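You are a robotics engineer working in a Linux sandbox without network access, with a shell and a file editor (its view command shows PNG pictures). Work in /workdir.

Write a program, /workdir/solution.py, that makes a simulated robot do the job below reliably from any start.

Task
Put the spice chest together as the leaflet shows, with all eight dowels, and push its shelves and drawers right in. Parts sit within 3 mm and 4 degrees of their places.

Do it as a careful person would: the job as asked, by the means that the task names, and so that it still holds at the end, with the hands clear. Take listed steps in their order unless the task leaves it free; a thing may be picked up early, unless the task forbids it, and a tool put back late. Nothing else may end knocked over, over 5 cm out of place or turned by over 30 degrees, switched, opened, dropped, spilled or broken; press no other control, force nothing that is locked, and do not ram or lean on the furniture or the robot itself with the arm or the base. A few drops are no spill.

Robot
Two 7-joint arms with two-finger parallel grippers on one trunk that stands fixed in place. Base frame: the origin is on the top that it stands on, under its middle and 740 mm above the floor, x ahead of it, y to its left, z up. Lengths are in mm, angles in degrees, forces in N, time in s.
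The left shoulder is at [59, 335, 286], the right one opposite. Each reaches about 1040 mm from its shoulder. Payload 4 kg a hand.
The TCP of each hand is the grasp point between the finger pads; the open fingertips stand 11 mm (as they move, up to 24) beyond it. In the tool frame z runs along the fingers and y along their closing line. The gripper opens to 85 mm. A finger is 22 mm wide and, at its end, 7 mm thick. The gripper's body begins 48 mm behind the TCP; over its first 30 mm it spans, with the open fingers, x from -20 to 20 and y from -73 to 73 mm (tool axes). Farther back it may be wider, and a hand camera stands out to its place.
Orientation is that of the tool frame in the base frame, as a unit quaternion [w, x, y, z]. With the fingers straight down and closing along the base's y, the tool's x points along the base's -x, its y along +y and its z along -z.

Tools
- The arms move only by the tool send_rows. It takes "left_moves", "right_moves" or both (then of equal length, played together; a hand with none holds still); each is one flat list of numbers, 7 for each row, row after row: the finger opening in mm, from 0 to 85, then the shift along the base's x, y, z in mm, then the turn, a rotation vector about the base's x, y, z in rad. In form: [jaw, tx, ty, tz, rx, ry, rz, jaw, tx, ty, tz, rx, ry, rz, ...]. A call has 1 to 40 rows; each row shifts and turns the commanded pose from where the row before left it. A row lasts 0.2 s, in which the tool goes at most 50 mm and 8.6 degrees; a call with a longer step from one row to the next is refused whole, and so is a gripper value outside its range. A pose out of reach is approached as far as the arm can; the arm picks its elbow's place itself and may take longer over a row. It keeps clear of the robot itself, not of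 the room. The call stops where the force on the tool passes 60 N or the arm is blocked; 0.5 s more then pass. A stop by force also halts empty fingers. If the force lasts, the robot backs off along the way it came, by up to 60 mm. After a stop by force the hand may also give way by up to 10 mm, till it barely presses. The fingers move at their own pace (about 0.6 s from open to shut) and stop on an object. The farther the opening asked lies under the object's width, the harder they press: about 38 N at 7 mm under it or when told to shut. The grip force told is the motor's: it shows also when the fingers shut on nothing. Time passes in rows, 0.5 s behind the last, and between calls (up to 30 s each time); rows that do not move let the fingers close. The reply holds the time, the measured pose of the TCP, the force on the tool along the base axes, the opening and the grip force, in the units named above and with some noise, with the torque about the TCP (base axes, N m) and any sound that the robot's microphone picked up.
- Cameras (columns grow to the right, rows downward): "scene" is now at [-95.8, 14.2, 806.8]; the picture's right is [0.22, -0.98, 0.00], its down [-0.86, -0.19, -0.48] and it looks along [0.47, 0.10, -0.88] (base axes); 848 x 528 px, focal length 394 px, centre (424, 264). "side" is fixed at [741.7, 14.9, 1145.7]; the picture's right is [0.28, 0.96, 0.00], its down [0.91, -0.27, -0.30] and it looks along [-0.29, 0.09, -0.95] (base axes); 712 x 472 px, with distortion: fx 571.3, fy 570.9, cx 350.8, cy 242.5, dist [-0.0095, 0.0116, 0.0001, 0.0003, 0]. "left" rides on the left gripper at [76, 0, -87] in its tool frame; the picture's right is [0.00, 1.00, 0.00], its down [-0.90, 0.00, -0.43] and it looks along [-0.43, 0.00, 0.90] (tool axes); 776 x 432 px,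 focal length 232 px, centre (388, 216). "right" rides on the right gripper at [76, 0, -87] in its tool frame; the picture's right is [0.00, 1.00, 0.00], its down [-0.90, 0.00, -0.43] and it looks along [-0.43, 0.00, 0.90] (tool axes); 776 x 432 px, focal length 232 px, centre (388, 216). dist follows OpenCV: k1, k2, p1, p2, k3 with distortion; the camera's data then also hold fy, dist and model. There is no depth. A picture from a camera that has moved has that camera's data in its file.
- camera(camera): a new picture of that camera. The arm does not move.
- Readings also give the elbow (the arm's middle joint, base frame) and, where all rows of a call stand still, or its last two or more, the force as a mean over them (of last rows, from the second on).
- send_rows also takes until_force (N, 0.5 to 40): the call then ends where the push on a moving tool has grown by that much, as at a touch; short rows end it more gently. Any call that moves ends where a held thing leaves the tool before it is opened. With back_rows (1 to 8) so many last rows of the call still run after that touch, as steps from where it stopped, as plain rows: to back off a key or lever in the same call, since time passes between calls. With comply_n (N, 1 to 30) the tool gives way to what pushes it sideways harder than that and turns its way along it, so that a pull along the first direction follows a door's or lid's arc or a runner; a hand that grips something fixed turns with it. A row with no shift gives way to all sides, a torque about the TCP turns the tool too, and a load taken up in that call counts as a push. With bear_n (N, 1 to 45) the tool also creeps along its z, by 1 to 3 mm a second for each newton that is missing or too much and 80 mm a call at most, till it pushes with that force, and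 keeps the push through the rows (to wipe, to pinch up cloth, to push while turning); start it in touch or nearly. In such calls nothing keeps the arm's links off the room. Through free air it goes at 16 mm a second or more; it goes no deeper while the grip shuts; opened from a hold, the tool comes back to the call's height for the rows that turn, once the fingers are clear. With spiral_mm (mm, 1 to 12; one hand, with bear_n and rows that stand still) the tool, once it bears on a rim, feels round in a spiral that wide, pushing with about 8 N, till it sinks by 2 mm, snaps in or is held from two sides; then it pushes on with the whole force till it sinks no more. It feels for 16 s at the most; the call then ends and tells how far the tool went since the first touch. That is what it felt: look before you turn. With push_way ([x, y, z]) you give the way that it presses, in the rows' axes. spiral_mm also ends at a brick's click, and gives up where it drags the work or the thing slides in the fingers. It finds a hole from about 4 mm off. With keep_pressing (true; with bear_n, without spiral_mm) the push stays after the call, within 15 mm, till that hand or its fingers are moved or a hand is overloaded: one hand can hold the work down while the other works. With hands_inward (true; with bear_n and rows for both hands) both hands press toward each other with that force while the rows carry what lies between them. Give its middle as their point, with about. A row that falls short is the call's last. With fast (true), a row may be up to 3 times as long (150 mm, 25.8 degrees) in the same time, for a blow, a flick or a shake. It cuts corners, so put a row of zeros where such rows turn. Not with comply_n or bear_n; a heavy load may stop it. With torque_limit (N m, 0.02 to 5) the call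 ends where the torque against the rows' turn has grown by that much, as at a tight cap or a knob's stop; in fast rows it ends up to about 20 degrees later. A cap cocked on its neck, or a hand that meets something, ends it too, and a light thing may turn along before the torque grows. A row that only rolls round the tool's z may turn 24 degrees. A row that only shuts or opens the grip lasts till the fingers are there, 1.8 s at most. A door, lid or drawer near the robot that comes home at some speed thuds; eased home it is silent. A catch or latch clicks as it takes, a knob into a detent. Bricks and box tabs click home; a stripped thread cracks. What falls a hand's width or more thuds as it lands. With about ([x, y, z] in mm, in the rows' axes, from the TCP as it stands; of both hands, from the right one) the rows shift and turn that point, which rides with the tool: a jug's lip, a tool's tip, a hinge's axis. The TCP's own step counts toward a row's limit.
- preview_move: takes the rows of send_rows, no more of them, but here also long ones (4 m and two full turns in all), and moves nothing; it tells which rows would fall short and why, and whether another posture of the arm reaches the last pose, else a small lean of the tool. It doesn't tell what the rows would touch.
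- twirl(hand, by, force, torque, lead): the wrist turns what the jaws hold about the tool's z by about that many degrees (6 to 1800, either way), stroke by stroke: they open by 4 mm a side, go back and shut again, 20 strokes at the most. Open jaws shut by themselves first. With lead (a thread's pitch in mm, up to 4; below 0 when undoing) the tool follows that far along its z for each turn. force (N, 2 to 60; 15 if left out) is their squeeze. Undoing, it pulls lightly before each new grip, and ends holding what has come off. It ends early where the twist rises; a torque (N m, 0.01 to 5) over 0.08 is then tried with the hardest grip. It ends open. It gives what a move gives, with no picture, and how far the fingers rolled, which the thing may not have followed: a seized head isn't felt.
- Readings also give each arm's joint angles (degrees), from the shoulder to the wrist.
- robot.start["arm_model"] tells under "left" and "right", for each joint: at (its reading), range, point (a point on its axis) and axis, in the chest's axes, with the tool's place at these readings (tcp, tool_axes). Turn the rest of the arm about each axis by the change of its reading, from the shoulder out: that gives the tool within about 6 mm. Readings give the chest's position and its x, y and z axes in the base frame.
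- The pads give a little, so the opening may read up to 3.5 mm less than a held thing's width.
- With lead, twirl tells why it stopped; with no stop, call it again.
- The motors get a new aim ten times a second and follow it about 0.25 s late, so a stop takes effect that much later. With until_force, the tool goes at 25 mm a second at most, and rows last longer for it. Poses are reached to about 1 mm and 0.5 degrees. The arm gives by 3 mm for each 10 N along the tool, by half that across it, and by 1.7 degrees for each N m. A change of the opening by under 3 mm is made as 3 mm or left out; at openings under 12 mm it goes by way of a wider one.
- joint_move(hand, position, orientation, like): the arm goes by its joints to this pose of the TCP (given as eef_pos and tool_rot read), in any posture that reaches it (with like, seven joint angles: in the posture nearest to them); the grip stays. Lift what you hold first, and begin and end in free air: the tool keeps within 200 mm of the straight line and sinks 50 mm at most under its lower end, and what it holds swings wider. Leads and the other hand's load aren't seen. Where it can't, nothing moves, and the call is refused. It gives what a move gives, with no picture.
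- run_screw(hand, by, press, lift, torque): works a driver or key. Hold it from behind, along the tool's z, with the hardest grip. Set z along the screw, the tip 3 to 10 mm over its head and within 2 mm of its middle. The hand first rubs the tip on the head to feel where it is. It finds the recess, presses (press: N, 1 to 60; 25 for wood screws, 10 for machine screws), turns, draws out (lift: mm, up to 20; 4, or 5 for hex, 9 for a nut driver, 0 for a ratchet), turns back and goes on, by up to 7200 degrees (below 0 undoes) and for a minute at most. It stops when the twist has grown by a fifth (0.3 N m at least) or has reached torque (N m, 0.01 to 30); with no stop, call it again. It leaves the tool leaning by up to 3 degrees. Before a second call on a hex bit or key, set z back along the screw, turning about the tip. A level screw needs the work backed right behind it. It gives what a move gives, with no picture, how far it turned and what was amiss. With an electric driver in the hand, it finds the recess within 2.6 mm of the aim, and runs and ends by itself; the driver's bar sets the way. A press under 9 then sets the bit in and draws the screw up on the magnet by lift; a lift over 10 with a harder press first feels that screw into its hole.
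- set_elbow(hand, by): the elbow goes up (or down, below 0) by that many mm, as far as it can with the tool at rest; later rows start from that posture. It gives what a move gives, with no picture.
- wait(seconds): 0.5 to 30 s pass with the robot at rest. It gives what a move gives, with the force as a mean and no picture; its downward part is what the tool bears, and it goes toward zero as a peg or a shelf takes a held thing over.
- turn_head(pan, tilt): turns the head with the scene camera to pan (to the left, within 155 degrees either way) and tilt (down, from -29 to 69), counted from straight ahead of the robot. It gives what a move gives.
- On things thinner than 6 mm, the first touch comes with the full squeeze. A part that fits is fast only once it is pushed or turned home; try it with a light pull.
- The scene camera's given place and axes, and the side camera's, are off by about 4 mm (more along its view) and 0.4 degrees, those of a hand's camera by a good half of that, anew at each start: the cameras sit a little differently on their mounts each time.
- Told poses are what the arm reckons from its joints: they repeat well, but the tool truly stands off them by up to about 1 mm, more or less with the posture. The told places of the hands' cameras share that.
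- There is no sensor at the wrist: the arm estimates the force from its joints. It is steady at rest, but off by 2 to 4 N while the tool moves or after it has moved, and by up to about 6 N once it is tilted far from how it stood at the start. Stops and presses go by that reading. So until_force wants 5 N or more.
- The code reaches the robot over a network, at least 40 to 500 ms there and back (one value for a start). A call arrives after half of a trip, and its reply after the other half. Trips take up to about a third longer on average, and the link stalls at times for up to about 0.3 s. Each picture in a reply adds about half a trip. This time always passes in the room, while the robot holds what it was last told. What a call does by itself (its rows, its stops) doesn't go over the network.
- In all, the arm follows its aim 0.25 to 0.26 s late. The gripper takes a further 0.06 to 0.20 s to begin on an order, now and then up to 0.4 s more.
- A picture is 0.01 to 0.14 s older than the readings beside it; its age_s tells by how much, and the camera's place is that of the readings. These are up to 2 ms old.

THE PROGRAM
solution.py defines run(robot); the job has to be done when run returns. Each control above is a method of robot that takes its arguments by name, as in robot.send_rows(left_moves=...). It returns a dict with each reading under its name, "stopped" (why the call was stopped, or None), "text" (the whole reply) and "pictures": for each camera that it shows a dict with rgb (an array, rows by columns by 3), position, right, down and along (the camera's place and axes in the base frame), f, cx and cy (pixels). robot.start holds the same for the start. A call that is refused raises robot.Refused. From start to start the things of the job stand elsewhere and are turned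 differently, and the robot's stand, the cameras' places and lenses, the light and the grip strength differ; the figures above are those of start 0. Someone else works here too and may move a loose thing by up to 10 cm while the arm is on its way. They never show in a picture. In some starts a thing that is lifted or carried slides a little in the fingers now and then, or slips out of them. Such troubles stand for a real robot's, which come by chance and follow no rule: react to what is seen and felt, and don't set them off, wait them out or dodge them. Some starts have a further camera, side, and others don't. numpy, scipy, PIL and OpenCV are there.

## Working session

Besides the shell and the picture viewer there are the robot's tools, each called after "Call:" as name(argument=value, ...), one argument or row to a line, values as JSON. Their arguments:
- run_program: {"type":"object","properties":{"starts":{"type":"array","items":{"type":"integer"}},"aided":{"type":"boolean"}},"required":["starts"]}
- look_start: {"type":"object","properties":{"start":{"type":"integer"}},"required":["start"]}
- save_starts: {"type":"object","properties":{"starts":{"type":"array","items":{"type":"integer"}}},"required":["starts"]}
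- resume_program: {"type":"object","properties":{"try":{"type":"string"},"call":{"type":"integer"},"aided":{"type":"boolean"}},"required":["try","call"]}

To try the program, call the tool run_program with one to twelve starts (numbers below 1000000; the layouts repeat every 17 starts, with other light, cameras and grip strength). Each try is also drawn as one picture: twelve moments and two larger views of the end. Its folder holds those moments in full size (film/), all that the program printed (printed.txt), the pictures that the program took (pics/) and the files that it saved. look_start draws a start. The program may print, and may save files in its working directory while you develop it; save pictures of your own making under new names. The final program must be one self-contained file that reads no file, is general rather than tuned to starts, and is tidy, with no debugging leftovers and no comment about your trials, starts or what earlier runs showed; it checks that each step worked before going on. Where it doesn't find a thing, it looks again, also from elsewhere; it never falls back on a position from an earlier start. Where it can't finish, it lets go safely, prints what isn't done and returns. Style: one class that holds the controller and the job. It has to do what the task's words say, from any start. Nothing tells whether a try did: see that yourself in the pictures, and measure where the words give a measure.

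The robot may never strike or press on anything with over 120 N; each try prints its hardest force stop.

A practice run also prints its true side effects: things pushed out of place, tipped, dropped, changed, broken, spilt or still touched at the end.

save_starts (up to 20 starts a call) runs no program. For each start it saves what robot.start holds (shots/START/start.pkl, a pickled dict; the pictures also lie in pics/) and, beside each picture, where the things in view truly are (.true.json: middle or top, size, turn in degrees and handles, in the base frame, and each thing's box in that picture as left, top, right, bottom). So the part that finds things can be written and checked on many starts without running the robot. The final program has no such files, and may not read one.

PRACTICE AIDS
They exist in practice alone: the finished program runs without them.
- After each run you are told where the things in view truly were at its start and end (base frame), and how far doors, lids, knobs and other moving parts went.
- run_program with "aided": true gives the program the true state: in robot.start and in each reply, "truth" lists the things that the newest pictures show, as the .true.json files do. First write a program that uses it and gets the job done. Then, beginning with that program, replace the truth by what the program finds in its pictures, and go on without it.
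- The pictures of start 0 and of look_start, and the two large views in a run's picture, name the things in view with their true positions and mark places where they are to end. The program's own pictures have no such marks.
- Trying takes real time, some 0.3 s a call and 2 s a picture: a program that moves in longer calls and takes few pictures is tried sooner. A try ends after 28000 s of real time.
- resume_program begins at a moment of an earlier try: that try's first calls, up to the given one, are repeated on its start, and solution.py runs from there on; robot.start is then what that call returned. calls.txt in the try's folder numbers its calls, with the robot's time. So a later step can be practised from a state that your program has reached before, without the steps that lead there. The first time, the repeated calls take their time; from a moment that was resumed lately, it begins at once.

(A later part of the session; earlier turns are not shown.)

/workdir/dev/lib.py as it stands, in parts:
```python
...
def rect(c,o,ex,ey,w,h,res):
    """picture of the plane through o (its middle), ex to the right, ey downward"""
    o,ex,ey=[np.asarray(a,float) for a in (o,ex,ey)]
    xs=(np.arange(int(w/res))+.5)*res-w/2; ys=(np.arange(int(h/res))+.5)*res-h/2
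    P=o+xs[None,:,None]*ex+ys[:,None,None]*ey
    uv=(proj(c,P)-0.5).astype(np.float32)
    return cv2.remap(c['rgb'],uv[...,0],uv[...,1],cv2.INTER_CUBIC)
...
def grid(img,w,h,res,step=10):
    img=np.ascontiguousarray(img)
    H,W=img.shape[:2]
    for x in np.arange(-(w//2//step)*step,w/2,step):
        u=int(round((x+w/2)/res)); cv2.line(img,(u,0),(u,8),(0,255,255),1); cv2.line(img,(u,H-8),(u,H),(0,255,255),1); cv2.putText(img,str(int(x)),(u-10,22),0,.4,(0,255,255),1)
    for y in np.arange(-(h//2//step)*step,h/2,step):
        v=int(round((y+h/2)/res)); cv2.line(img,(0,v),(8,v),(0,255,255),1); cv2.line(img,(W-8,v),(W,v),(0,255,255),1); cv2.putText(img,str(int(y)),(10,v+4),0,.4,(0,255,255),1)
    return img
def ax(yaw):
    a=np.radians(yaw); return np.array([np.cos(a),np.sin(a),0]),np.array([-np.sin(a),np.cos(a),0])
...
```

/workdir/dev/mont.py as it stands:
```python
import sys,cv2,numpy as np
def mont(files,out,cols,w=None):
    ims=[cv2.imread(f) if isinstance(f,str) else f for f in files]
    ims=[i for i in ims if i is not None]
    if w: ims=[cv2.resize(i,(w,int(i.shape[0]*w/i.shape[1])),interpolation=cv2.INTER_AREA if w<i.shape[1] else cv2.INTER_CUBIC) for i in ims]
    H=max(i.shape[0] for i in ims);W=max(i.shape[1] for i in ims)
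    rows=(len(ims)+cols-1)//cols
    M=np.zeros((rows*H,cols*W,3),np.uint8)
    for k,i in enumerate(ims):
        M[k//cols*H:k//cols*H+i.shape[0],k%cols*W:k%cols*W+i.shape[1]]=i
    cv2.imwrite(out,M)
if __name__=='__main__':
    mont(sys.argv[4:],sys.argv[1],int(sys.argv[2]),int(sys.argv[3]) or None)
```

```bash
cd /workdir; cat > dev/t1.py <<'E'
import numpy as np, pickle, time
from scipy.spatial.transform import Rotation as Rot
HANDS=('left','right')
def shift(x=0.,y=0.,z=0.):
    T=np.eye(4); T[:3,3]=x,y,z; return T
def turn(axis,deg):
    T=np.eye(4); T[:3,:3]=Rot.from_euler(axis,deg,degrees=True).as_matrix(); return T
DOWN=turn('y',180)
class J:
    def __init__(s,robot):
        s.robot=robot; s.state=robot.start; s.arms={}
        chest=np.array(robot.start['chest position'])
        for h in HANDS:
            m=robot.start['arm_model'][h]
            axis=np.array(m['axis']); axis/=np.linalg.norm(axis,axis=1)[:,None]
            tool=np.eye(4); tool[:3,:3]=Rot.from_matrix(np.array(m['tool_axes']).T).as_matrix(); tool[:3,3]=m['tcp']+chest
            s.arms[h]=dict(at=np.array(m['at']),point=m['point']+chest,axis=axis,tool=tool,range=np.array(m['range']),cross=np.cross(np.eye(3)[None],axis[:,None]))
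            T,P,A=s.chain(h,np.zeros((1,7)))
            s.arms[h].update(sign=np.sign(A[0].sum(1)),upright=T[0,:3,:3],shoulder=P[0,1])
    def chain(s,h,q):
        arm=s.arms[h]; a=np.radians(q-arm['at'])[:,:,None,None]; K=arm['cross']
        r=np.eye(3)+np.sin(a)*K+(1-np.cos(a))*(K@K)
        T=np.tile(np.eye(4),(len(q),1,1)); R=T[:,:3,:3].copy(); t=np.zeros((len(q),3)); P=np.empty((len(q),7,3)); A=P.copy()
        for i in range(7):
            P[:,i]=R@arm['point'][i]+t; A[:,i]=R@arm['axis'][i]; R=R@r[:,i]; t=P[:,i]-R@arm['point'][i]
        T[:,:3,:3]=R; T[:,:3,3]=t
        return T@arm['tool'],P,A
    def solve(s,h,q,goal,rounds=3):
        for _ in range(rounds+1):
            T,P,A=s.chain(h,q)
            e=np.c_[(goal[...,:3,3]-T[:,:3,3])/1000,.5*np.cross(T[:,:3,:3],goal[...,:3,:3],axis=-2).sum(-1)]
            if _==rounds: break
            Jt=np.concatenate([np.cross(A,T[:,None,:3,3]-P)/1000,A],2)
            q=q+np.clip(np.degrees(Jt@np.linalg.solve(Jt.transpose(0,2,1)@Jt+1e-6*np.eye(6),e[...,None]))[...,0],-25,25)
        return q,np.linalg.norm(e,axis=1)*1000
    def postures(s,h,goal,swivel,flip):
        arm=s.arms[h]; U,F,W=420.8,314.4,309.5
        w=goal[:,:3,3]-W*goal[:,:3,2]-arm['shoulder']; d=np.linalg.norm(w,axis=1,keepdims=True); u=w/d; d=np.clip(d,150,U+F-2)
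        side=np.cross([0,0,1.],u); side/=np.linalg.norm(side,axis=1,keepdims=True); up=np.cross(u,side)
        a=(U*U-F*F+d*d)/(2*d); sw=np.radians(swivel)[:,None]
        e=u*a+np.sqrt(U*U-a*a)*(up*np.cos(sw)+side*np.sin(sw))
        back=np.where((e[:,:2]*u[:,:2]).sum(1)<0,-1,1)
        t=np.zeros((len(goal),7)); t[:,0]=np.arctan2(back*e[:,1],back*e[:,0]); t[:,1]=back*np.arccos(e[:,2]/U)
        f=Rot.from_euler('ZY',t[:,:2]).inv().apply(u*d-e); t[:,2]=np.arctan2(f[:,1],f[:,0]); t[:,3]=np.arccos(f[:,2]/F)
        M=(Rot.from_euler('ZY',t[:,:2])*Rot.from_euler('ZY',t[:,2:4])).inv().as_matrix()@goal[:,:3,:3]@arm['upright'].T
        t[:,4]=np.arctan2(flip*M[:,1,2],flip*M[:,0,2]); t[:,5]=flip*np.arccos(np.clip(M[:,2,2],-1,1)); t[:,6]=np.arctan2(flip*M[:,2,1],-flip*M[:,2,0])
        return s.solve(h,np.degrees(t)*arm['sign'],goal)
    def q(s,h): return np.array(s.state[h+'_joint angles'])
    def pose(s,h):
        w,x,y,z=s.state[h+'_tool_rot']; T=shift(*s.state[h+'_eef_pos']); T[:3,:3]=Rot.from_quat([x,y,z,w]).as_matrix(); return T
    def rel(s,h,d,n,jaw=85,**k):
        s.state=s.robot.send_rows(**{h+'_moves':[float(v) for v in (jaw,*(np.array(d)/n),0,0,0)]*n},**k)
    def jm(s,h,q):
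        T=s.chain(h,q[None])[0][0]; x,y,z,w=Rot.from_matrix(T[:3,:3]).as_quat(); t0=s.state['clock']; q0=s.q(h); p0=s.pose(h)[:3,3]
        path=s.chain(h,np.linspace(q0,q,30))[0][:,:3,3]; dev=np.linalg.norm(path-np.linspace(p0,T[:3,3],30),axis=1).max()
        try:
            s.state=s.robot.joint_move(hand=h,position=[float(v) for v in T[:3,3]],orientation=[float(v) for v in(w,x,y,z)],like=[float(v) for v in q])
        except s.robot.Refused as e:
            print('refused',str(e)[:300],'dev',round(dev),q0,q.round()); return False
        extra=[l[:200] for l in s.state['text'].split('\n') if not l.startswith(('left_','right_','chest ','head ','clock','left joints','right joints','stopped'))]
        print(h,'dt %.1f'%(s.state['clock']-t0),'dq %.0f'%np.abs(q-q0).max(),'dist %.0f dev %.0f'%(np.linalg.norm(T[:3,3]-p0),dev),'q',q.round(),'err',(s.q(h)-q).round(1),(s.pose(h)-T)[:3,3].round(1),s.state['stopped'],extra)
        return True
    def at(s,h,az,r,z,tilt=0,roll=0,sw=0,flip=1):
        T=shift(*s.arms[h]['shoulder'][:2],0)@turn('z',az)@shift(r,0,z)@turn('y',-tilt)@turn('z',180+roll)@DOWN
        q,e=s.postures(h,T[None],np.array([sw]),np.array([flip])); assert e[0]<1,(e,az,r); return q[0]
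E
cat dev/t1.py > solution.py; cat >> solution.py <<'E'
def run(robot):
    s=J(robot); np.set_printoptions(suppress=True,linewidth=200)
    for h in HANDS: s.rel(h,[0,0,380-s.pose(h)[2,3]],4)
    s.jm('right',s.at('right',-30,330,380))
    h='left'
    s.jm(h,s.at(h,10,600,380,20)); r=robot.camera(camera=h); print(r['pictures'][h]['along'],r['pictures'][h]['position'])
    s.jm(h,s.at(h,-45,600,380,20))
    s.jm(h,s.at(h,-45,400,380,0,160))
    s.jm(h,s.at(h,-45,400,380,0,-160))
    s.jm(h,s.at(h,-45,400,380,0,0,40))
    s.jm(h,s.at(h,-45,410,380,0,0,0))
    s.jm(h,s.at(h,20,330,380))
    h='right'
    s.jm(h,s.at(h,60,520,380))
    s.jm(h,s.at(h,-40,520,380))
    T=shift(520,-100,330)@turn('z',100)@turn('y',90)@turn('z',90)
    for fl in(1,-1):
        q,e=s.postures(h,T[None],np.array([0]),np.array([fl])); print(q.round(),e)
        if e[0]<1 and (np.abs(q[0])<s.arms[h]['range'][:,1]-2).all(): s.jm(h,q[0])
    s.jm(h,s.at(h,40,520,300))
    rng=np.random.default_rng(1)
    for d in ([0,0,-20],[8,8,-20],[-8,8,-20]):
        d=np.array(d,float); cmd=s.pose(h)[:3,3].copy(); goal=cmd+d; corr=np.zeros(3); out=[]
        for i in range(6):
            s.rel(h,goal+corr-cmd,2); cmd=goal+corr; e=s.pose(h)[:3,3]-goal; out.append(e.round(1).tolist()); corr=corr-e
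            s.rel(h,goal+corr-d-cmd,1); cmd=goal+corr-d
        print(d,out,s.state['clock'])
E
python3 - <<'E'
import sys,pickle; sys.path.insert(0,'/workdir/dev')
from t1 import *
class R: start=pickle.load(open('/workdir/shots/1/start.pkl','rb'))
s=J(R)
for h in HANDS:
    print(s.chain(h,s.q(h)[None])[0][0][:3,3],s.pose(h)[:3,3])
    for a in [(10,600,380,20),(-45,400,380,0,160),(-45,400,380,0,0,40),(20,330,380)]: print(s.at(h,*a).round())
E
```

```text
[433.51061098 153.16683918 293.65652711] [433.7 153.3 293.7]
[-11.  25.   0.  64.  -0.  71.   1.]
[  44.   11.    0.   80.   -0.   88. -159.]
[ -4.  29. -80.  79.  28.  95. -28.]
[-21.   2.   1.  91.  -0.  87.   1.]
[ 477.77962165 -258.5927596   254.47671098] [ 478.3 -258.7  254.4]
[ 9. 25. -0. 64. -0. 71.  1.]
[-46.  12.   0.  79.  -0.  89. 161.]
[  6.  26.  83.  81. -25.  95.  28.]
[19.  2.  1. 91. -0. 87.  1.]
```

Call:
run_program(
  starts=[1],
  aided=true,
)

```text
start 1: the program ran to its end; ended at 143 s after 52 calls; force stops 0; side effects: none; picture: runs/009_start1/film.png
truly, at the start (base frame, mm): chest plinth middle [413.0, 121.0, 13.0], turned 66.0 degrees; chest side middle [265.0, -74.0, 82.0], turned 40.0 degrees; chest side middle [320.0, -27.0, 82.0], turned -140.0 degrees; chest back middle [131.0, -182.0, 82.0], turned 44.0 degrees; chest shelf middle [214.0, -268.0, 62.0], turned 44.0 degrees; chest shelf middle [174.0, -226.0, 62.0], turned 44.0 degrees; fluted dowel middle [423.0, -183.0, 26.0], turned 53.0 degrees; fluted dowel middle [445.0, -154.0, 26.0], turned 53.0 degrees; fluted dowel middle [467.0, -125.0, 26.0], turned 53.0 degrees; fluted dowel middle [488.0, -96.0, 26.0], turned 53.0 degrees; fluted dowel middle [388.0, -156.0, 26.0], turned 53.0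 degrees; fluted dowel middle [410.0, -127.0, 26.0], turned 53.0 degrees; fluted dowel middle [431.0, -99.0, 26.0], turned 53.0 degrees; fluted dowel middle [453.0, -70.0, 26.0], turned 53.0 degrees; chest top middle [684.0, 416.0, 27.0], turned 61.0 degrees; spice drawer middle [786.0, 210.0, 21.0], turned -57.0 degrees
truly, at the end (base frame, mm): chest plinth middle [413.0, 121.0, 13.0], turned 66.0 degrees; chest side middle [265.0, -74.0, 82.0], turned 40.0 degrees; chest side middle [320.0, -27.0, 82.0], turned -140.0 degrees; chest back middle [131.0, -182.0, 82.0], turned 44.0 degrees; chest shelf middle [214.0, -268.0, 62.0], turned 44.0 degrees; chest shelf middle [174.0, -226.0, 62.0], turned 44.0 degrees; fluted dowel middle [423.0, -183.0, 26.0], turned 53.0 degrees; fluted dowel middle [445.0, -154.0, 26.0], turned 53.0 degrees; fluted dowel middle [467.0, -125.0, 26.0], turned 53.0 degrees; fluted dowel middle [488.0, -96.0, 26.0], turned 53.0 degrees; fluted dowel middle [388.0, -156.0, 26.0], turned 53.0 degrees; fluted dowel middle [410.0, -127.0, 26.0], turned 53.0 degrees; fluted dowel middle [431.0, -99.0, 26.0], turned 53.0 degrees; fluted dowel middle [453.0, -70.0, 26.0], turned 53.0 degrees; chest top middle [684.0, 416.0, 27.0], turned 61.0 degrees; spice drawer middle [786.0, 210.0, 21.0], turned -57.0 degrees
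right dt 7.8 dq 140 dist 275 dev 34 q [-31.   3.   1.  91.  -0.  87.   1.] err [-7.8  0.4 -8.4 -0.3  0.4  0.1 -0.4] [ 0.2 -0.3  0. ] None []
left dt 8.0 dq 144 dist 359 dev 41 q [-11.  25.   0.  64.  -0.  71.   1.] err [ 0.5 -0.1  0.8  0.1 -0.4  0.1  0.1] [-0.2 -0.3  0.2] None []
[-0.0947 -0.0188 -0.9953] [692.9 447.2 488.9]
left dt 3.4 dq 55 dist 554 dev 68 q [44. 25. -0. 65. -0. 71.  1.] err [-0.4  0.1 -0.7 -0.2  0.3  0.2 -0.2] [-0.4  0.1  0. ] None []
left dt 8.9 dq 160 dist 200 dev 2 q [  44.   11.    0.   80.   -0.   88. -159.] err [ 0.8 -0.1  1.   0.2 -0.3 -0.2  0.2] [ 0.3 -0.3 -0.2] None []
left dt 16.8 dq 320 dist 0 dev 1 q [ 44.  11.   0.  80.  -0.  88. 161.] err [-2.3  0.2 -3.  -0.1  0.5  0.2 -0.7] [-0.3 -0.1 -0.2] None []
left dt 10.1 dq 188 dist 0 dev 31 q [ -4.  29. -80.  79.  28.  95. -28.] err [ 0.8 -1.8  3.6 -0.2 -2.3 -0.9  2.5] [-0.4 -0.5  0. ] None []
left dt 4.1 dq 77 dist 10 dev 28 q [44. 13.  0. 79. -0. 89.  1.] err [-1.   0.1 -1.4 -0.2  0.2  0.1 -0.1] [ 0.1 -0.4  0.3] None []
left dt 3.6 dq 64 dist 404 dev 62 q [-21.   2.   1.  91.  -0.  87.   1.] err [ 9.5 -0.4 10.1  0.4 -0.4 -0.   0.4] [-0.8  0.3  0.1] None []
right dt 5.3 dq 98 dist 616 dev 147 q [60. 29.  0. 55. -0. 96.  0.] err [-1.4  0.2 -2.7 -0.2  1.3  0.  -0.9] [ 0.   0.2 -0.3] None []
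right dt 5.2 dq 99 dist 797 dev 186 q [-41.  30.   0.  53.  -0.  97.   1.] err [-0.1  0.1  0.1 -0.1 -0.3  0.1  0.1] [-0.2 -0.5 -0.5] None []
[[  -8.   48.    0.   91.  -76.  102. -129.]] [0.]
right dt 7.3 dq 130 dist 576 dev 88 q [  -8.   48.    0.   91.  -76.  102. -129.] err [-0.7  0.1 -1.3 -0.2  0.7 -0.7 -0.4] [ 0.   0.1 -0.1] None []
[[  -8.   48.    0.   91.  104. -102.   50.]] [0.]
right dt 16.2 dq 203 dist 0 dev 479 q [  -8.   48.    0.   91.  104. -102.   50.] err [-1.1  0.2 -2.   0.   0.7  1.1 -0.4] [ 0.3  0.1 -0.2] None []
right dt 10.0 dq 183 dist 120 dev 353 q [39. 29.  0. 69. -0. 82.  1.] err [-0.8 -0.1 -1.3  0.1  0.6 -0.1 -0.3] [-0.1 -0.2  0. ] None []
[  0.   0. -20.] [[0.1, 0.0, -0.7], [0.2, 0.2, 0.4], [-0.2, -0.5, 0.3], [-0.4, 0.5, -0.5], [0.3, -0.3, 0.1], [-0.1, 0.5, -0.2]] 120.6
[  8.   8. -20.] [[0.3, -0.3, -0.5], [0.0, 0.1, -0.5], [-0.2, 0.7, 0.0], [-0.3, -0.8, 0.5], [0.1, 0.2, -0.4], [0.5, 0.5, 0.6]] 131.8
[ -8.   8. -20.] [[-0.6, 0.7, 0.3], [0.3, -1.0, -0.5], [0.4, 0.2, 0.4], [-0.2, 0.2, 0.2], [-0.1, -0.2, -0.1], [0.3, -0.2, -0.4]] 142.7
```

```bash
cd /workdir; cat dev/t1.py > solution.py; cat >> solution.py <<'E'
def run(robot):
    s=J(robot); np.set_printoptions(suppress=True,linewidth=200)
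    import builtins; pr=builtins.print; builtins.print=lambda *a,**k:None
    for h in HANDS: s.rel(h,[0,0,380-s.pose(h)[2,3]],4)
    views=[]; ok=[]
    def snap(h):
        r=robot.camera(camera=h); v=dict(r['pictures'][h]); v['hand']=h; v['q']={k:s.q(k) for k in HANDS}; views.append(v)
    ok.append(s.jm('right',s.at('right',-20,300,380)))
    for az,r,t in ((-45,280,0),(-50,520,10),(-20,520,10),(10,520,10)): ok.append(s.jm('left',s.at('left',az,r,380,t))); snap('left')
    ok.append(s.jm('left',s.at('left',20,300,380)))
    snap('right')
    for az,r,t in ((-15,520,10),(22,520,10),(60,520,10),(55,280,0)): ok.append(s.jm('right',s.at('right',az,r,380,t))); snap('right')
    pickle.dump(dict(views=views,start=robot.start),open('survey.pkl','wb'))
    builtins.print=pr; print(all(ok))
E
```

```text
(no output)
```

Call:
run_program(
  starts=[17,18,24,28],
  aided=true,
)

```text
start 17: the program ran to its end; ended at 41 s after 21 calls; force stops 0; side effects: none; picture: runs/010_start17/film.png
truly, at the start (base frame, mm): chest plinth middle [436.0, 34.0, 13.0], turned 133.0 degrees; chest side middle [113.0, 129.0, 82.0], turned 21.0 degrees; chest side middle [180.0, 154.0, 82.0], turned -159.0 degrees; chest back middle [65.0, -83.0, 82.0], turned 41.0 degrees; chest shelf middle [143.0, -174.0, 62.0], turned 41.0 degrees; chest shelf middle [105.0, -130.0, 62.0], turned 41.0 degrees; fluted dowel middle [268.0, -116.0, 26.0], turned 55.0 degrees; fluted dowel middle [289.0, -87.0, 26.0], turned 55.0 degrees; fluted dowel middle [309.0, -58.0, 26.0], turned 55.0 degrees; fluted dowel middle [330.0, -28.0, 26.0], turned 55.0 degrees; fluted dowel middle [232.0, -91.0, 26.0], turned 55.0 degrees; fluted dowel middle [253.0, -61.0, 26.0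], turned 55.0 degrees; fluted dowel middle [274.0, -32.0, 26.0], turned 55.0 degrees; fluted dowel middle [294.0, -3.0, 26.0], turned 55.0 degrees; chest top middle [625.0, 491.0, 27.0], turned -135.0 degrees; spice drawer middle [707.0, 328.0, 21.0], turned 95.0 degrees
truly, at the end (base frame, mm): chest plinth middle [436.0, 34.0, 13.0], turned 133.0 degrees; chest side middle [113.0, 129.0, 82.0], turned 21.0 degrees; chest side middle [180.0, 154.0, 82.0], turned -159.0 degrees; chest back middle [65.0, -83.0, 82.0], turned 41.0 degrees; chest shelf middle [143.0, -174.0, 62.0], turned 41.0 degrees; chest shelf middle [105.0, -130.0, 62.0], turned 41.0 degrees; fluted dowel middle [268.0, -116.0, 26.0], turned 55.0 degrees; fluted dowel middle [289.0, -87.0, 26.0], turned 55.0 degrees; fluted dowel middle [309.0, -58.0, 26.0], turned 55.0 degrees; fluted dowel middle [330.0, -28.0, 26.0], turned 55.0 degrees; fluted dowel middle [232.0, -91.0, 26.0], turned 55.0 degrees; fluted dowel middle [253.0, -61.0, 26.0], turned 55.0 degrees; fluted dowel middle [274.0, -32.0, 26.0], turned 55.0 degrees; fluted dowel middle [294.0, -3.0, 26.0], turned 55.0 degrees; chest top middle [625.0, 491.0, 27.0], turned -135.0 degrees; spice drawer middle [707.0, 328.0, 21.0], turned 95.0 degrees
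True

start 18: the program ran to its end; ended at 41 s after 21 calls; force stops 0; side effects: none; picture: runs/010_start18/film.png
truly, at the start (base frame, mm): chest plinth middle [413.0, 121.0, 13.0], turned 66.0 degrees; chest side middle [265.0, -74.0, 82.0], turned 40.0 degrees; chest side middle [320.0, -27.0, 82.0], turned -140.0 degrees; chest back middle [131.0, -182.0, 82.0], turned 44.0 degrees; chest shelf middle [214.0, -268.0, 62.0], turned 44.0 degrees; chest shelf middle [174.0, -226.0, 62.0], turned 44.0 degrees; fluted dowel middle [423.0, -183.0, 26.0], turned 53.0 degrees; fluted dowel middle [445.0, -154.0, 26.0], turned 53.0 degrees; fluted dowel middle [467.0, -125.0, 26.0], turned 53.0 degrees; fluted dowel middle [488.0, -97.0, 26.0], turned 53.0 degrees; fluted dowel middle [388.0, -156.0, 26.0], turned 53.0 degrees; fluted dowel middle [410.0, -127.0, 26.0], turned 53.0 degrees; fluted dowel middle [431.0, -99.0, 26.0], turned 53.0 degrees; fluted dowel middle [453.0, -70.0, 26.0], turned 53.0 degrees; chest top middle [684.0, 416.0, 27.0], turned 61.0 degrees; spice drawer middle [787.0, 210.0, 21.0], turned -57.0 degrees
truly, at the end (base frame, mm): chest plinth middle [413.0, 121.0, 13.0], turned 66.0 degrees; chest side middle [265.0, -74.0, 82.0], turned 40.0 degrees; chest side middle [320.0, -27.0, 82.0], turned -140.0 degrees; chest back middle [131.0, -182.0, 82.0], turned 44.0 degrees; chest shelf middle [214.0, -268.0, 62.0], turned 44.0 degrees; chest shelf middle [174.0, -226.0, 62.0], turned 44.0 degrees; fluted dowel middle [423.0, -183.0, 26.0], turned 53.0 degrees; fluted dowel middle [445.0, -154.0, 26.0], turned 53.0 degrees; fluted dowel middle [467.0, -125.0, 26.0], turned 53.0 degrees; fluted dowel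 middle [488.0, -97.0, 26.0], turned 53.0 degrees; fluted dowel middle [388.0, -156.0, 26.0], turned 53.0 degrees; fluted dowel middle [410.0, -127.0, 26.0], turned 53.0 degrees; fluted dowel middle [431.0, -99.0, 26.0], turned 53.0 degrees; fluted dowel middle [453.0, -70.0, 26.0], turned 53.0 degrees; chest top middle [684.0, 416.0, 27.0], turned 61.0 degrees; spice drawer middle [787.0, 210.0, 21.0], turned -57.0 degrees
True

start 24: the program ran to its end; ended at 39 s after 21 calls; force stops 0; side effects: none; picture: runs/010_start24/film.png
truly, at the start (base frame, mm): chest plinth middle [496.0, -261.0, 13.0], turned -19.0 degrees; chest side middle [297.0, -328.0, 82.0], turned 114.0 degrees; chest side middle [268.0, -262.0, 82.0], turned -66.0 degrees; chest back middle [248.0, -579.0, 82.0], turned 97.0 degrees; chest shelf middle [367.0, -565.0, 62.0], turned 97.0 degrees; chest shelf middle [309.0, -572.0, 62.0], turned 97.0 degrees; fluted dowel middle [510.0, -528.0, 26.0], turned 71.0 degrees; fluted dowel middle [521.0, -494.0, 26.0], turned 71.0 degrees; fluted dowel middle [533.0, -460.0, 26.0], turned 71.0 degrees; fluted dowel middle [545.0, -426.0, 26.0], turned 71.0 degrees; fluted dowel middle [468.0, -514.0, 26.0], turned 71.0 degrees; fluted dowel middle [480.0, -480.0, 26.0], turned 71.0 degrees; fluted dowel middle [492.0, -446.0, 26.0], turned 71.0 degrees; fluted dowel middle [503.0, -412.0, 26.0], turned 71.0 degrees; chest top middle [413.0, 208.0, 27.0], turned 86.0 degrees; spice drawer middle [595.0, 219.0, 21.0], turned 70.0 degrees
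truly, at the end (base frame, mm): chest plinth middle [496.0, -261.0, 13.0], turned -19.0 degrees; chest side middle [297.0, -328.0, 82.0], turned 114.0 degrees; chest side middle [268.0, -262.0, 82.0], turned -66.0 degrees; chest back middle [248.0, -579.0, 82.0], turned 97.0 degrees; chest shelf middle [367.0, -565.0, 62.0], turned 97.0 degrees; chest shelf middle [309.0, -572.0, 62.0], turned 97.0 degrees; fluted dowel middle [510.0, -528.0, 26.0], turned 71.0 degrees; fluted dowel middle [521.0, -494.0, 26.0], turned 71.0 degrees; fluted dowel middle [533.0, -460.0, 26.0], turned 71.0 degrees; fluted dowel middle [545.0, -426.0, 26.0], turned 71.0 degrees; fluted dowel middle [468.0, -514.0, 26.0], turned 71.0 degrees; fluted dowel middle [480.0, -480.0, 26.0], turned 71.0 degrees; fluted dowel middle [492.0, -446.0, 26.0], turned 71.0 degrees; fluted dowel middle [503.0, -412.0, 26.0], turned 71.0 degrees; chest top middle [413.0, 208.0, 27.0], turned 86.0 degrees; spice drawer middle [595.0, 219.0, 21.0], turned 70.0 degrees
True

start 28: the program ran to its end; ended at 46 s after 21 calls; force stops 0; side effects: none; picture: runs/010_start28/film.png
truly, at the start (base frame, mm): chest plinth middle [494.0, -247.0, 13.0], turned 71.0 degrees; chest side middle [290.0, -370.0, 82.0], turned 109.0 degrees; chest side middle [267.0, -302.0, 82.0], turned -71.0 degrees; chest back middle [297.0, -545.0, 82.0], turned 102.0 degrees; chest shelf middle [415.0, -521.0, 62.0], turned 102.0 degrees; chest shelf middle [358.0, -533.0, 62.0], turned 102.0 degrees; fluted dowel middle [573.0, -512.0, 26.0], turned 93.0 degrees; fluted dowel middle [571.0, -476.0, 26.0], turned 93.0 degrees; fluted dowel middle [569.0, -440.0, 26.0], turned 93.0 degrees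; fluted dowel middle [567.0, -404.0, 26.0], turned 93.0 degrees; fluted dowel middle [530.0, -514.0, 26.0], turned 93.0 degrees; fluted dowel middle [527.0, -478.0, 26.0], turned 93.0 degrees; fluted dowel middle [525.0, -442.0, 26.0], turned 93.0 degrees; fluted dowel middle [523.0, -406.0, 26.0], turned 93.0 degrees; chest top middle [427.0, 157.0, 27.0], turned 98.0 degrees; spice drawer middle [591.0, 110.0, 21.0], turned 96.0 degrees
truly, at the end (base frame, mm): chest plinth middle [494.0, -247.0, 13.0], turned 71.0 degrees; chest side middle [290.0, -370.0, 82.0], turned 109.0 degrees; chest side middle [267.0, -302.0, 82.0], turned -71.0 degrees; chest back middle [297.0, -545.0, 82.0], turned 102.0 degrees; chest shelf middle [415.0, -521.0, 62.0], turned 102.0 degrees; chest shelf middle [358.0, -533.0, 62.0], turned 102.0 degrees; fluted dowel middle [573.0, -512.0, 26.0], turned 93.0 degrees; fluted dowel middle [571.0, -476.0, 26.0], turned 93.0 degrees; fluted dowel middle [569.0, -440.0, 26.0], turned 93.0 degrees; fluted dowel middle [567.0, -404.0, 26.0], turned 93.0 degrees; fluted dowel middle [530.0, -514.0, 26.0], turned 93.0 degrees; fluted dowel middle [527.0, -478.0, 26.0], turned 93.0 degrees; fluted dowel middle [525.0, -442.0, 26.0], turned 93.0 degrees; fluted dowel middle [523.0, -406.0, 26.0], turned 93.0 degrees; chest top middle [427.0, 157.0, 27.0], turned 98.0 degrees; spice drawer middle [591.0, 110.0, 21.0], turned 96.0 degrees
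True
```

```bash
cd /workdir; ls runs runs/*_start17
```

```text
runs:
002_start1
003_start1
004_start1
005_start1
006_start1
007_start1
008_start1
009_start1
010_start17
010_start18
010_start24
010_start28

runs/010_start17:
calls.txt
film
film.png
pics
printed.txt
solution.py
survey.pkl
```

```bash
cd /workdir; python3 dev/mont.py /tmp/m.png 3 660 $(ls runs/010_start17/pics/*.png | grep -v 000_)
```

```text
(no output)
```

View /tmp/m.png

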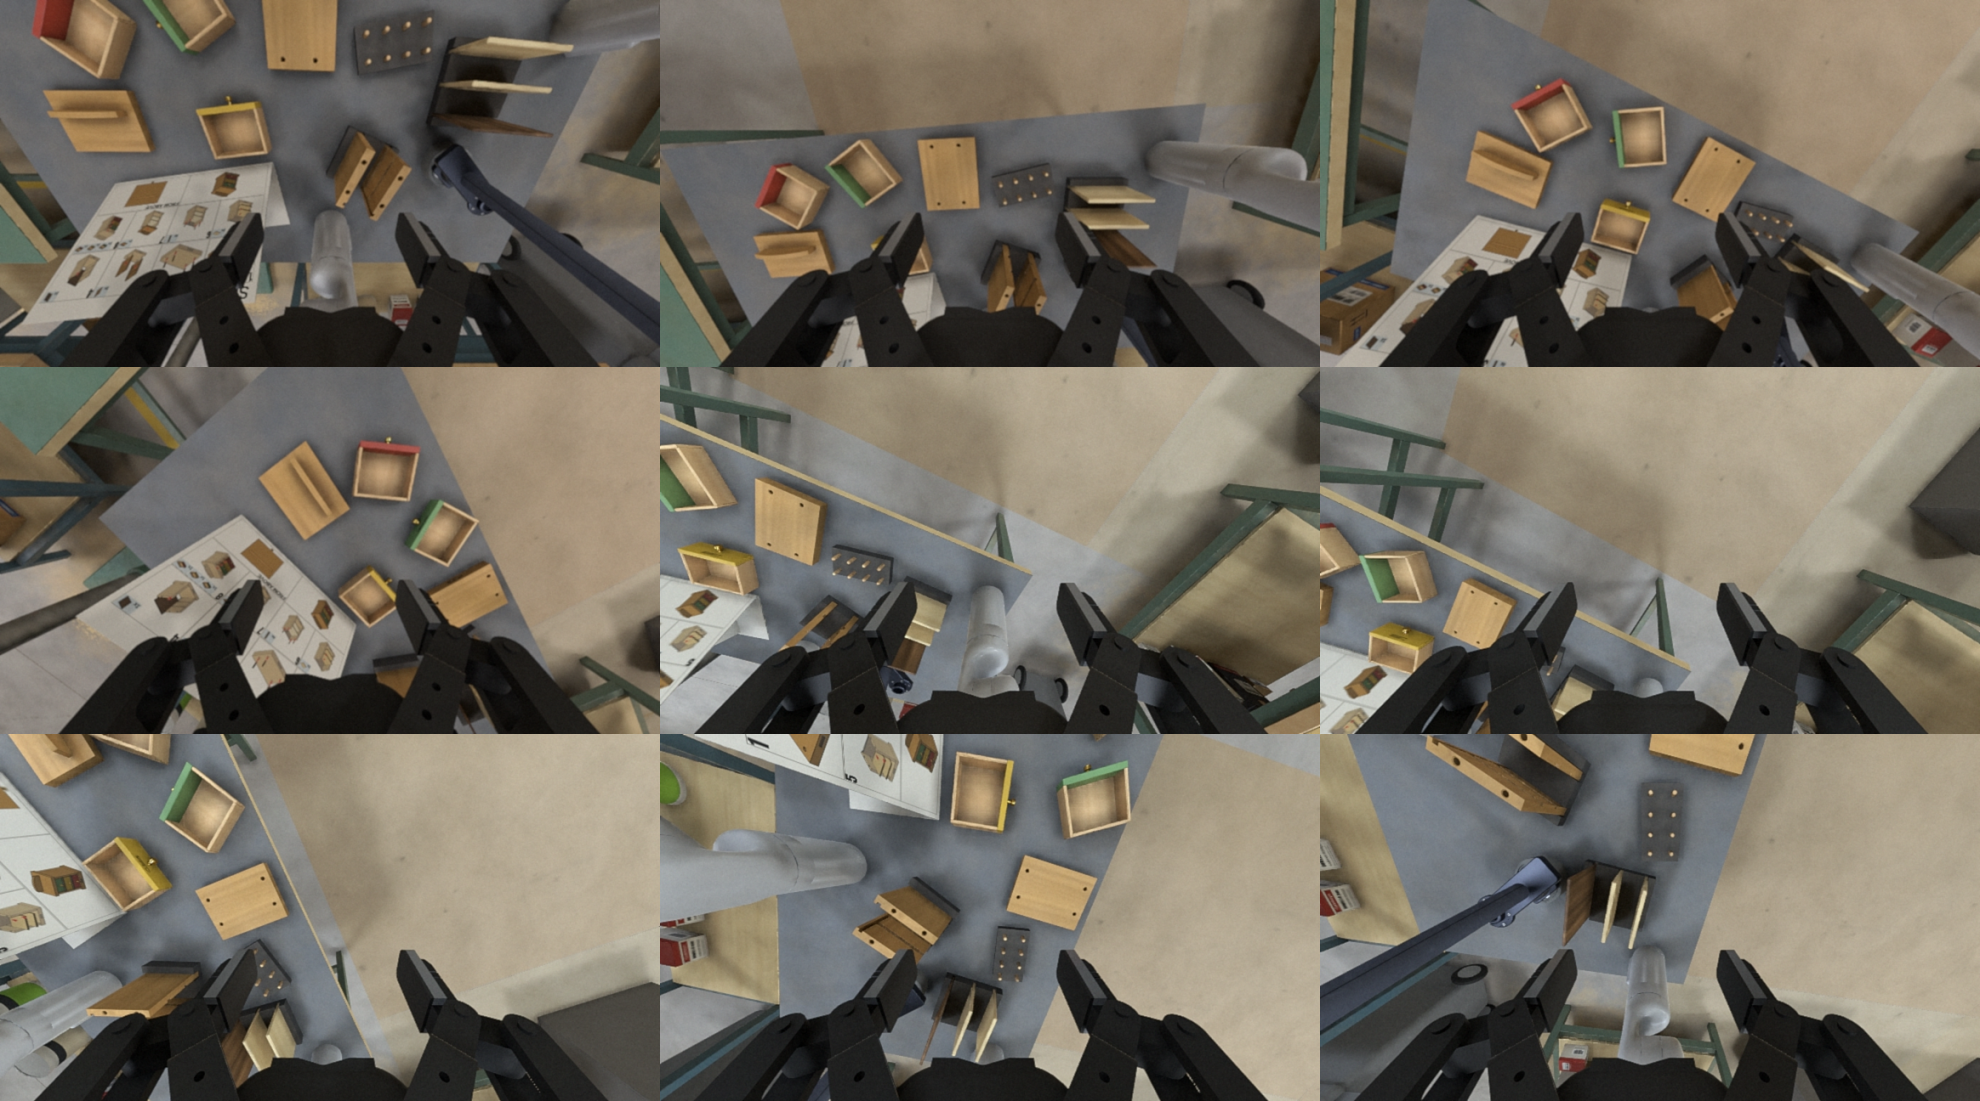

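```bash
cd /workdir; cat > /tmp/a.py <<'E'
import sys; sys.path.insert(0,'dev')
from lib import *; from mont import mont
np.set_printoptions(precision=2,suppress=True,linewidth=200)
ims=[]
for s in (17,18,24,28):
    d=pickle.load(open(f'runs/010_start{s}/survey.pkl','rb'))
    for h in('left','right'):
        V=[v for v in d['views'] if v['hand']==h]
        px=np.concatenate([cv2.blur(v['rgb'],(5,5))[:250:3,::3].reshape(-1,3) for v in V]).astype(float)
        px=px[px.max(1)>45]; L=np.log(px+8); a=L[:,0]-L[:,2]
        cast=np.median(L[a<np.percentile(a,20)],0); print(s,h,np.exp(cast)-8)
        v=V[2]; L=np.log(cv2.GaussianBlur(v['rgb'].astype(np.float32),(0,0),1)+8)-cast
        A=L[...,0]-L[...,2]; B=L[...,1]-(L[...,0]+L[...,2])/2; Y=L.mean(2)
        ims.append(np.hstack([v['rgb'][:,:,::-1]]+[cv2.applyColorMap(np.clip(x*255,0,255).astype(np.uint8),cv2.COLORMAP_TURBO) for x in (A/1.5,B+.5,Y/2+.5)])[:300])
mont(ims,'/tmp/m.png',1,2000)
E
python3 /tmp/a.py
```

```text
17 left [100. 103. 103.]
17 right [108. 114. 119.]
18 left [118. 122. 124.]
18 right [117. 116. 117.]
24 left [ 92. 104.  90.]
24 right [119. 114. 113.]
28 left [ 92. 112.  96.]
28 right [119. 113. 109.]
```

View /tmp/m.png

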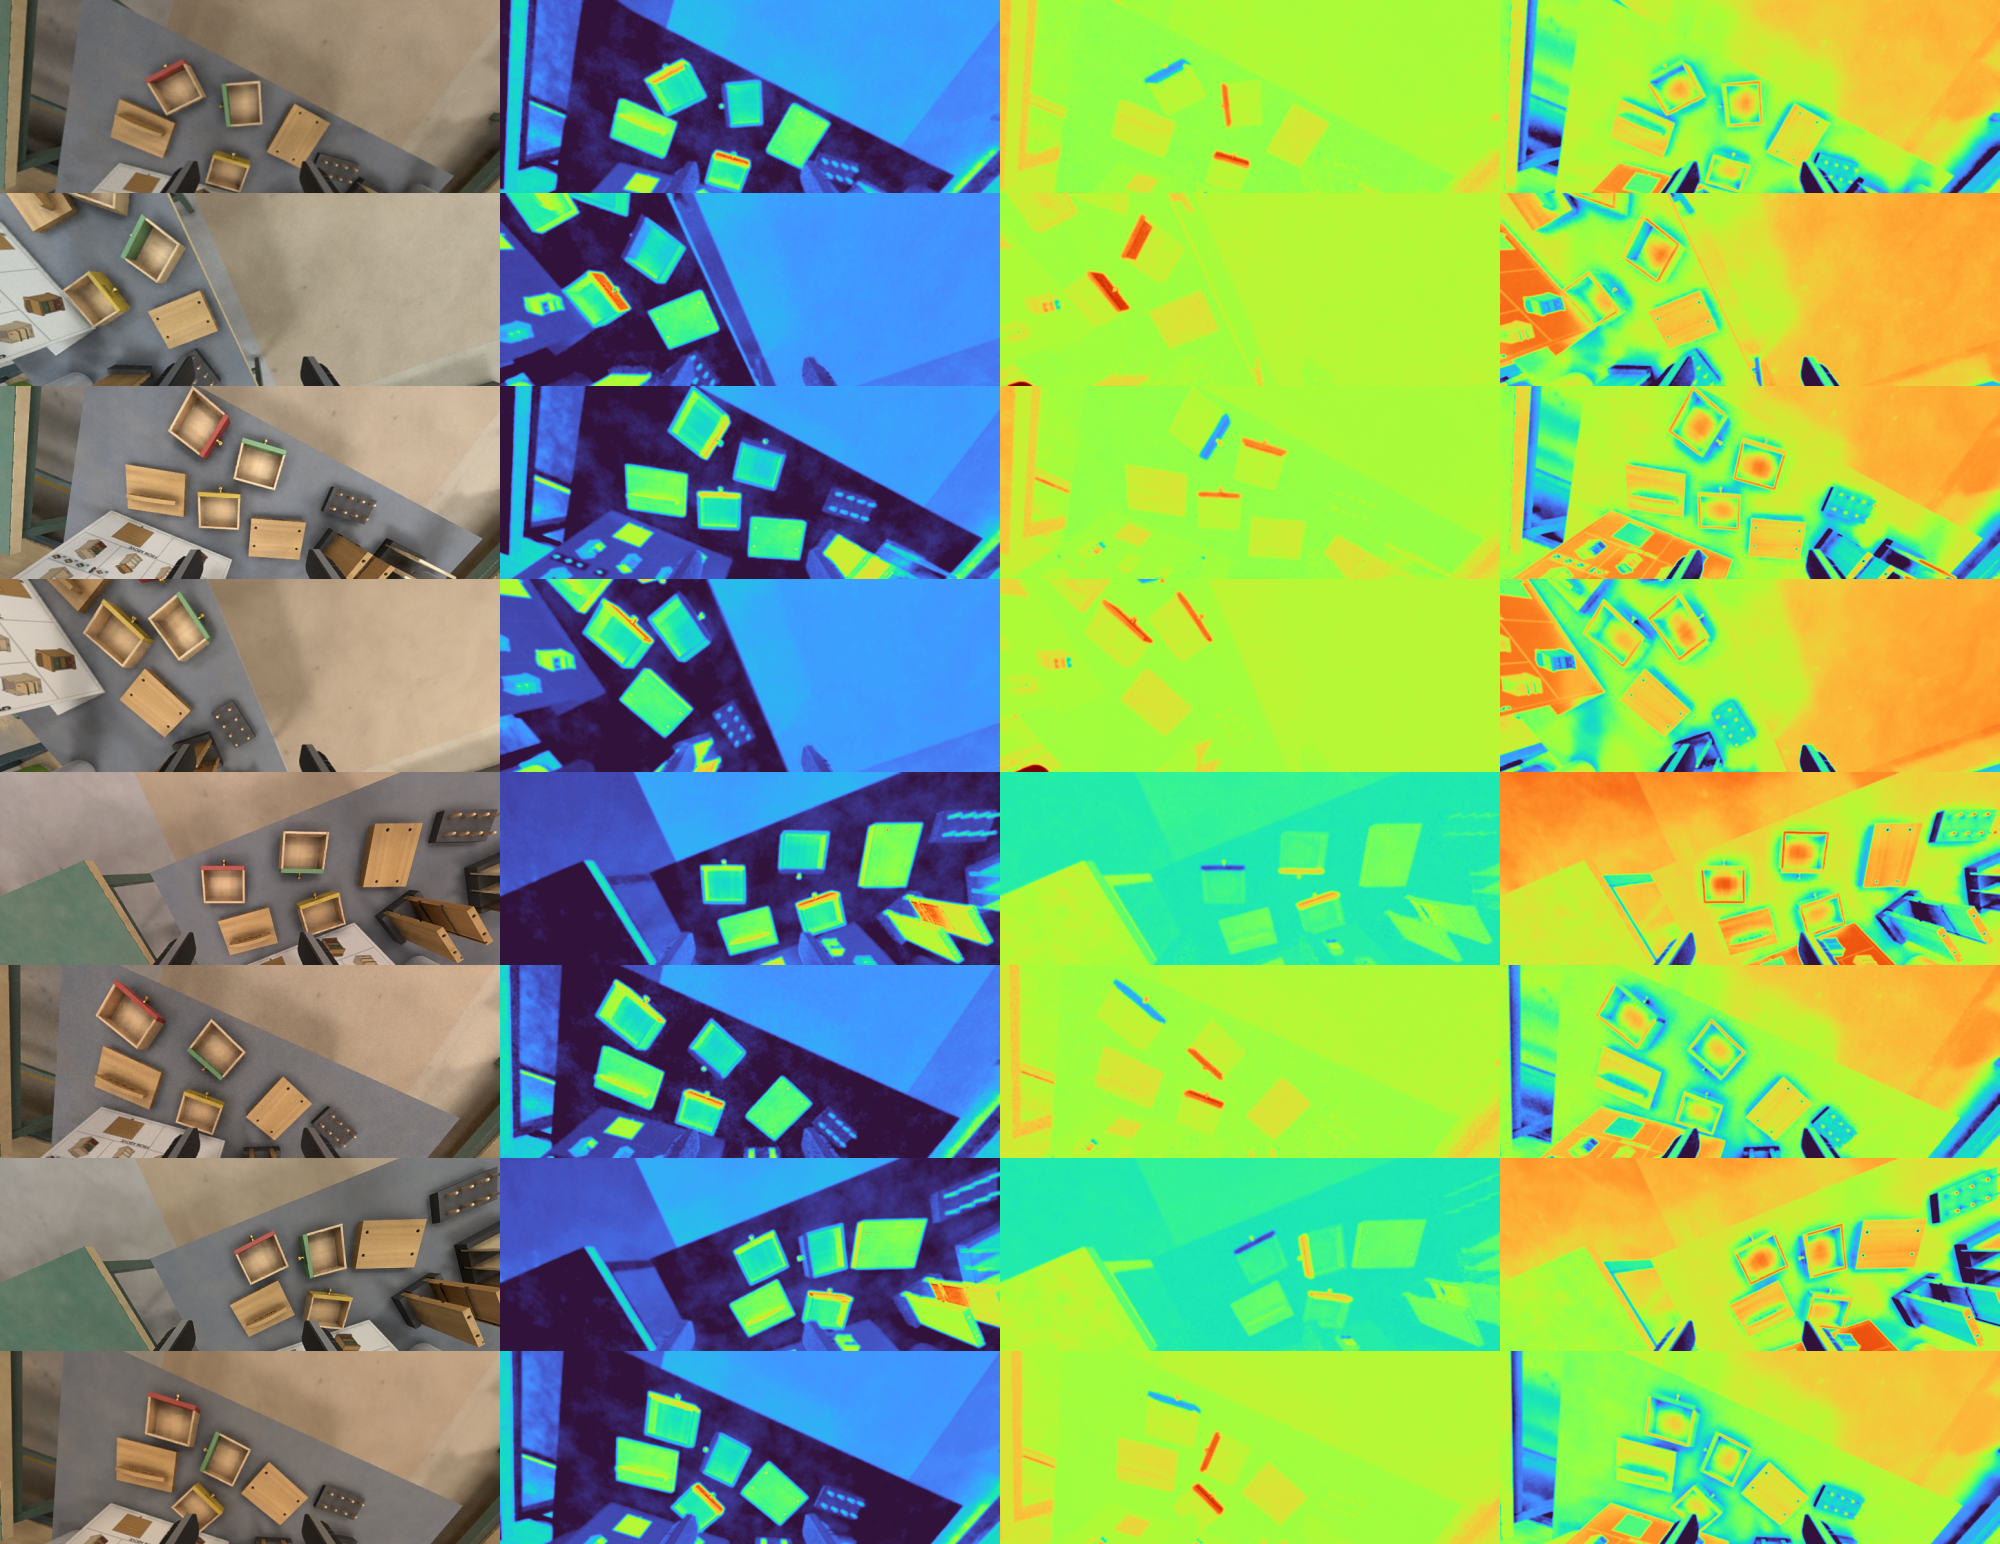

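```bash
cd /workdir; cat > /tmp/a.py <<'E'
import sys; sys.path.insert(0,'dev')
from lib import *; from mont import mont
ims=[]
for s,i in ((17,0),(17,8),(18,8),(24,8),(24,0)):
    v=pickle.load(open(f'runs/010_start{s}/survey.pkl','rb'))['views'][i]
    ims.append(grid(np.clip(rect(v,[-50,0,250],[1,0,0],[0,0,-1],400,600,1)*1.5,0,255).astype(np.uint8),400,600,1,50)[:,:,::-1])
mont(ims,'/tmp/m.png',5)
for s in range(17):
    T={}
    for cam in('side','scene','left','right'):
        for t in json.load(open(f'shots/{s}/pics/000_{cam}.true.json'))['things']: T[(t['name'],tuple(t['centre']))]=t
    b=[t for t in T.values() if 'back' in t['name']][0]; X,Y=ax(b['yaw'])
    print(s,b['tilt'],[(round((np.array(t['centre'])-b['centre'])@X),round((np.array(t['centre'])-b['centre'])@Y),t['tilt']) for t in T.values() if 'shelf' in t['name']],[t['tilt'] for t in T.values() if 'side' in t['name']])
E
python3 /tmp/a.py
```

```text
0 3 [(-1, -120, 90), (-1, -62, 90)] [0, 180]
1 3 [(0, -120, 90), (0, -62, 90)] [0, 180]
2 3 [(-1, -120, 90), (0, -62, 90)] [0, 180]
3 3 [(1, -119, 90), (0, -62, 90)] [0, 180]
4 3 [(0, -120, 90), (0, -62, 90)] [0, 180]
5 3 [(0, -120, 90), (0, -62, 90)] [0, 180]
6 3 [(1, -120, 90), (1, -62, 90)] [0, 180]
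7 3 [(-1, -120, 90), (0, -61, 90)] [0, 180]
8 3 [(0, -120, 90), (0, -61, 90)] [0, 180]
9 3 [(1, -121, 90), (0, -61, 90)] [0, 180]
10 3 [(1, -120, 90), (0, -63, 90)] [0, 180]
11 3 [(-1, -119, 90), (-1, -62, 90)] [0, 180]
12 3 [(0, -120, 90), (0, -62, 90)] [0, 180]
13 3 [(-1, -120, 90), (-1, -62, 90)] [0, 180]
14 3 [(1, -121, 90), (1, -62, 90)] [0, 180]
15 3 [(1, -120, 90), (0, -62, 90)] [0, 180]
16 3 [(1, -120, 90), (0, -62, 90)] [0, 180]
```

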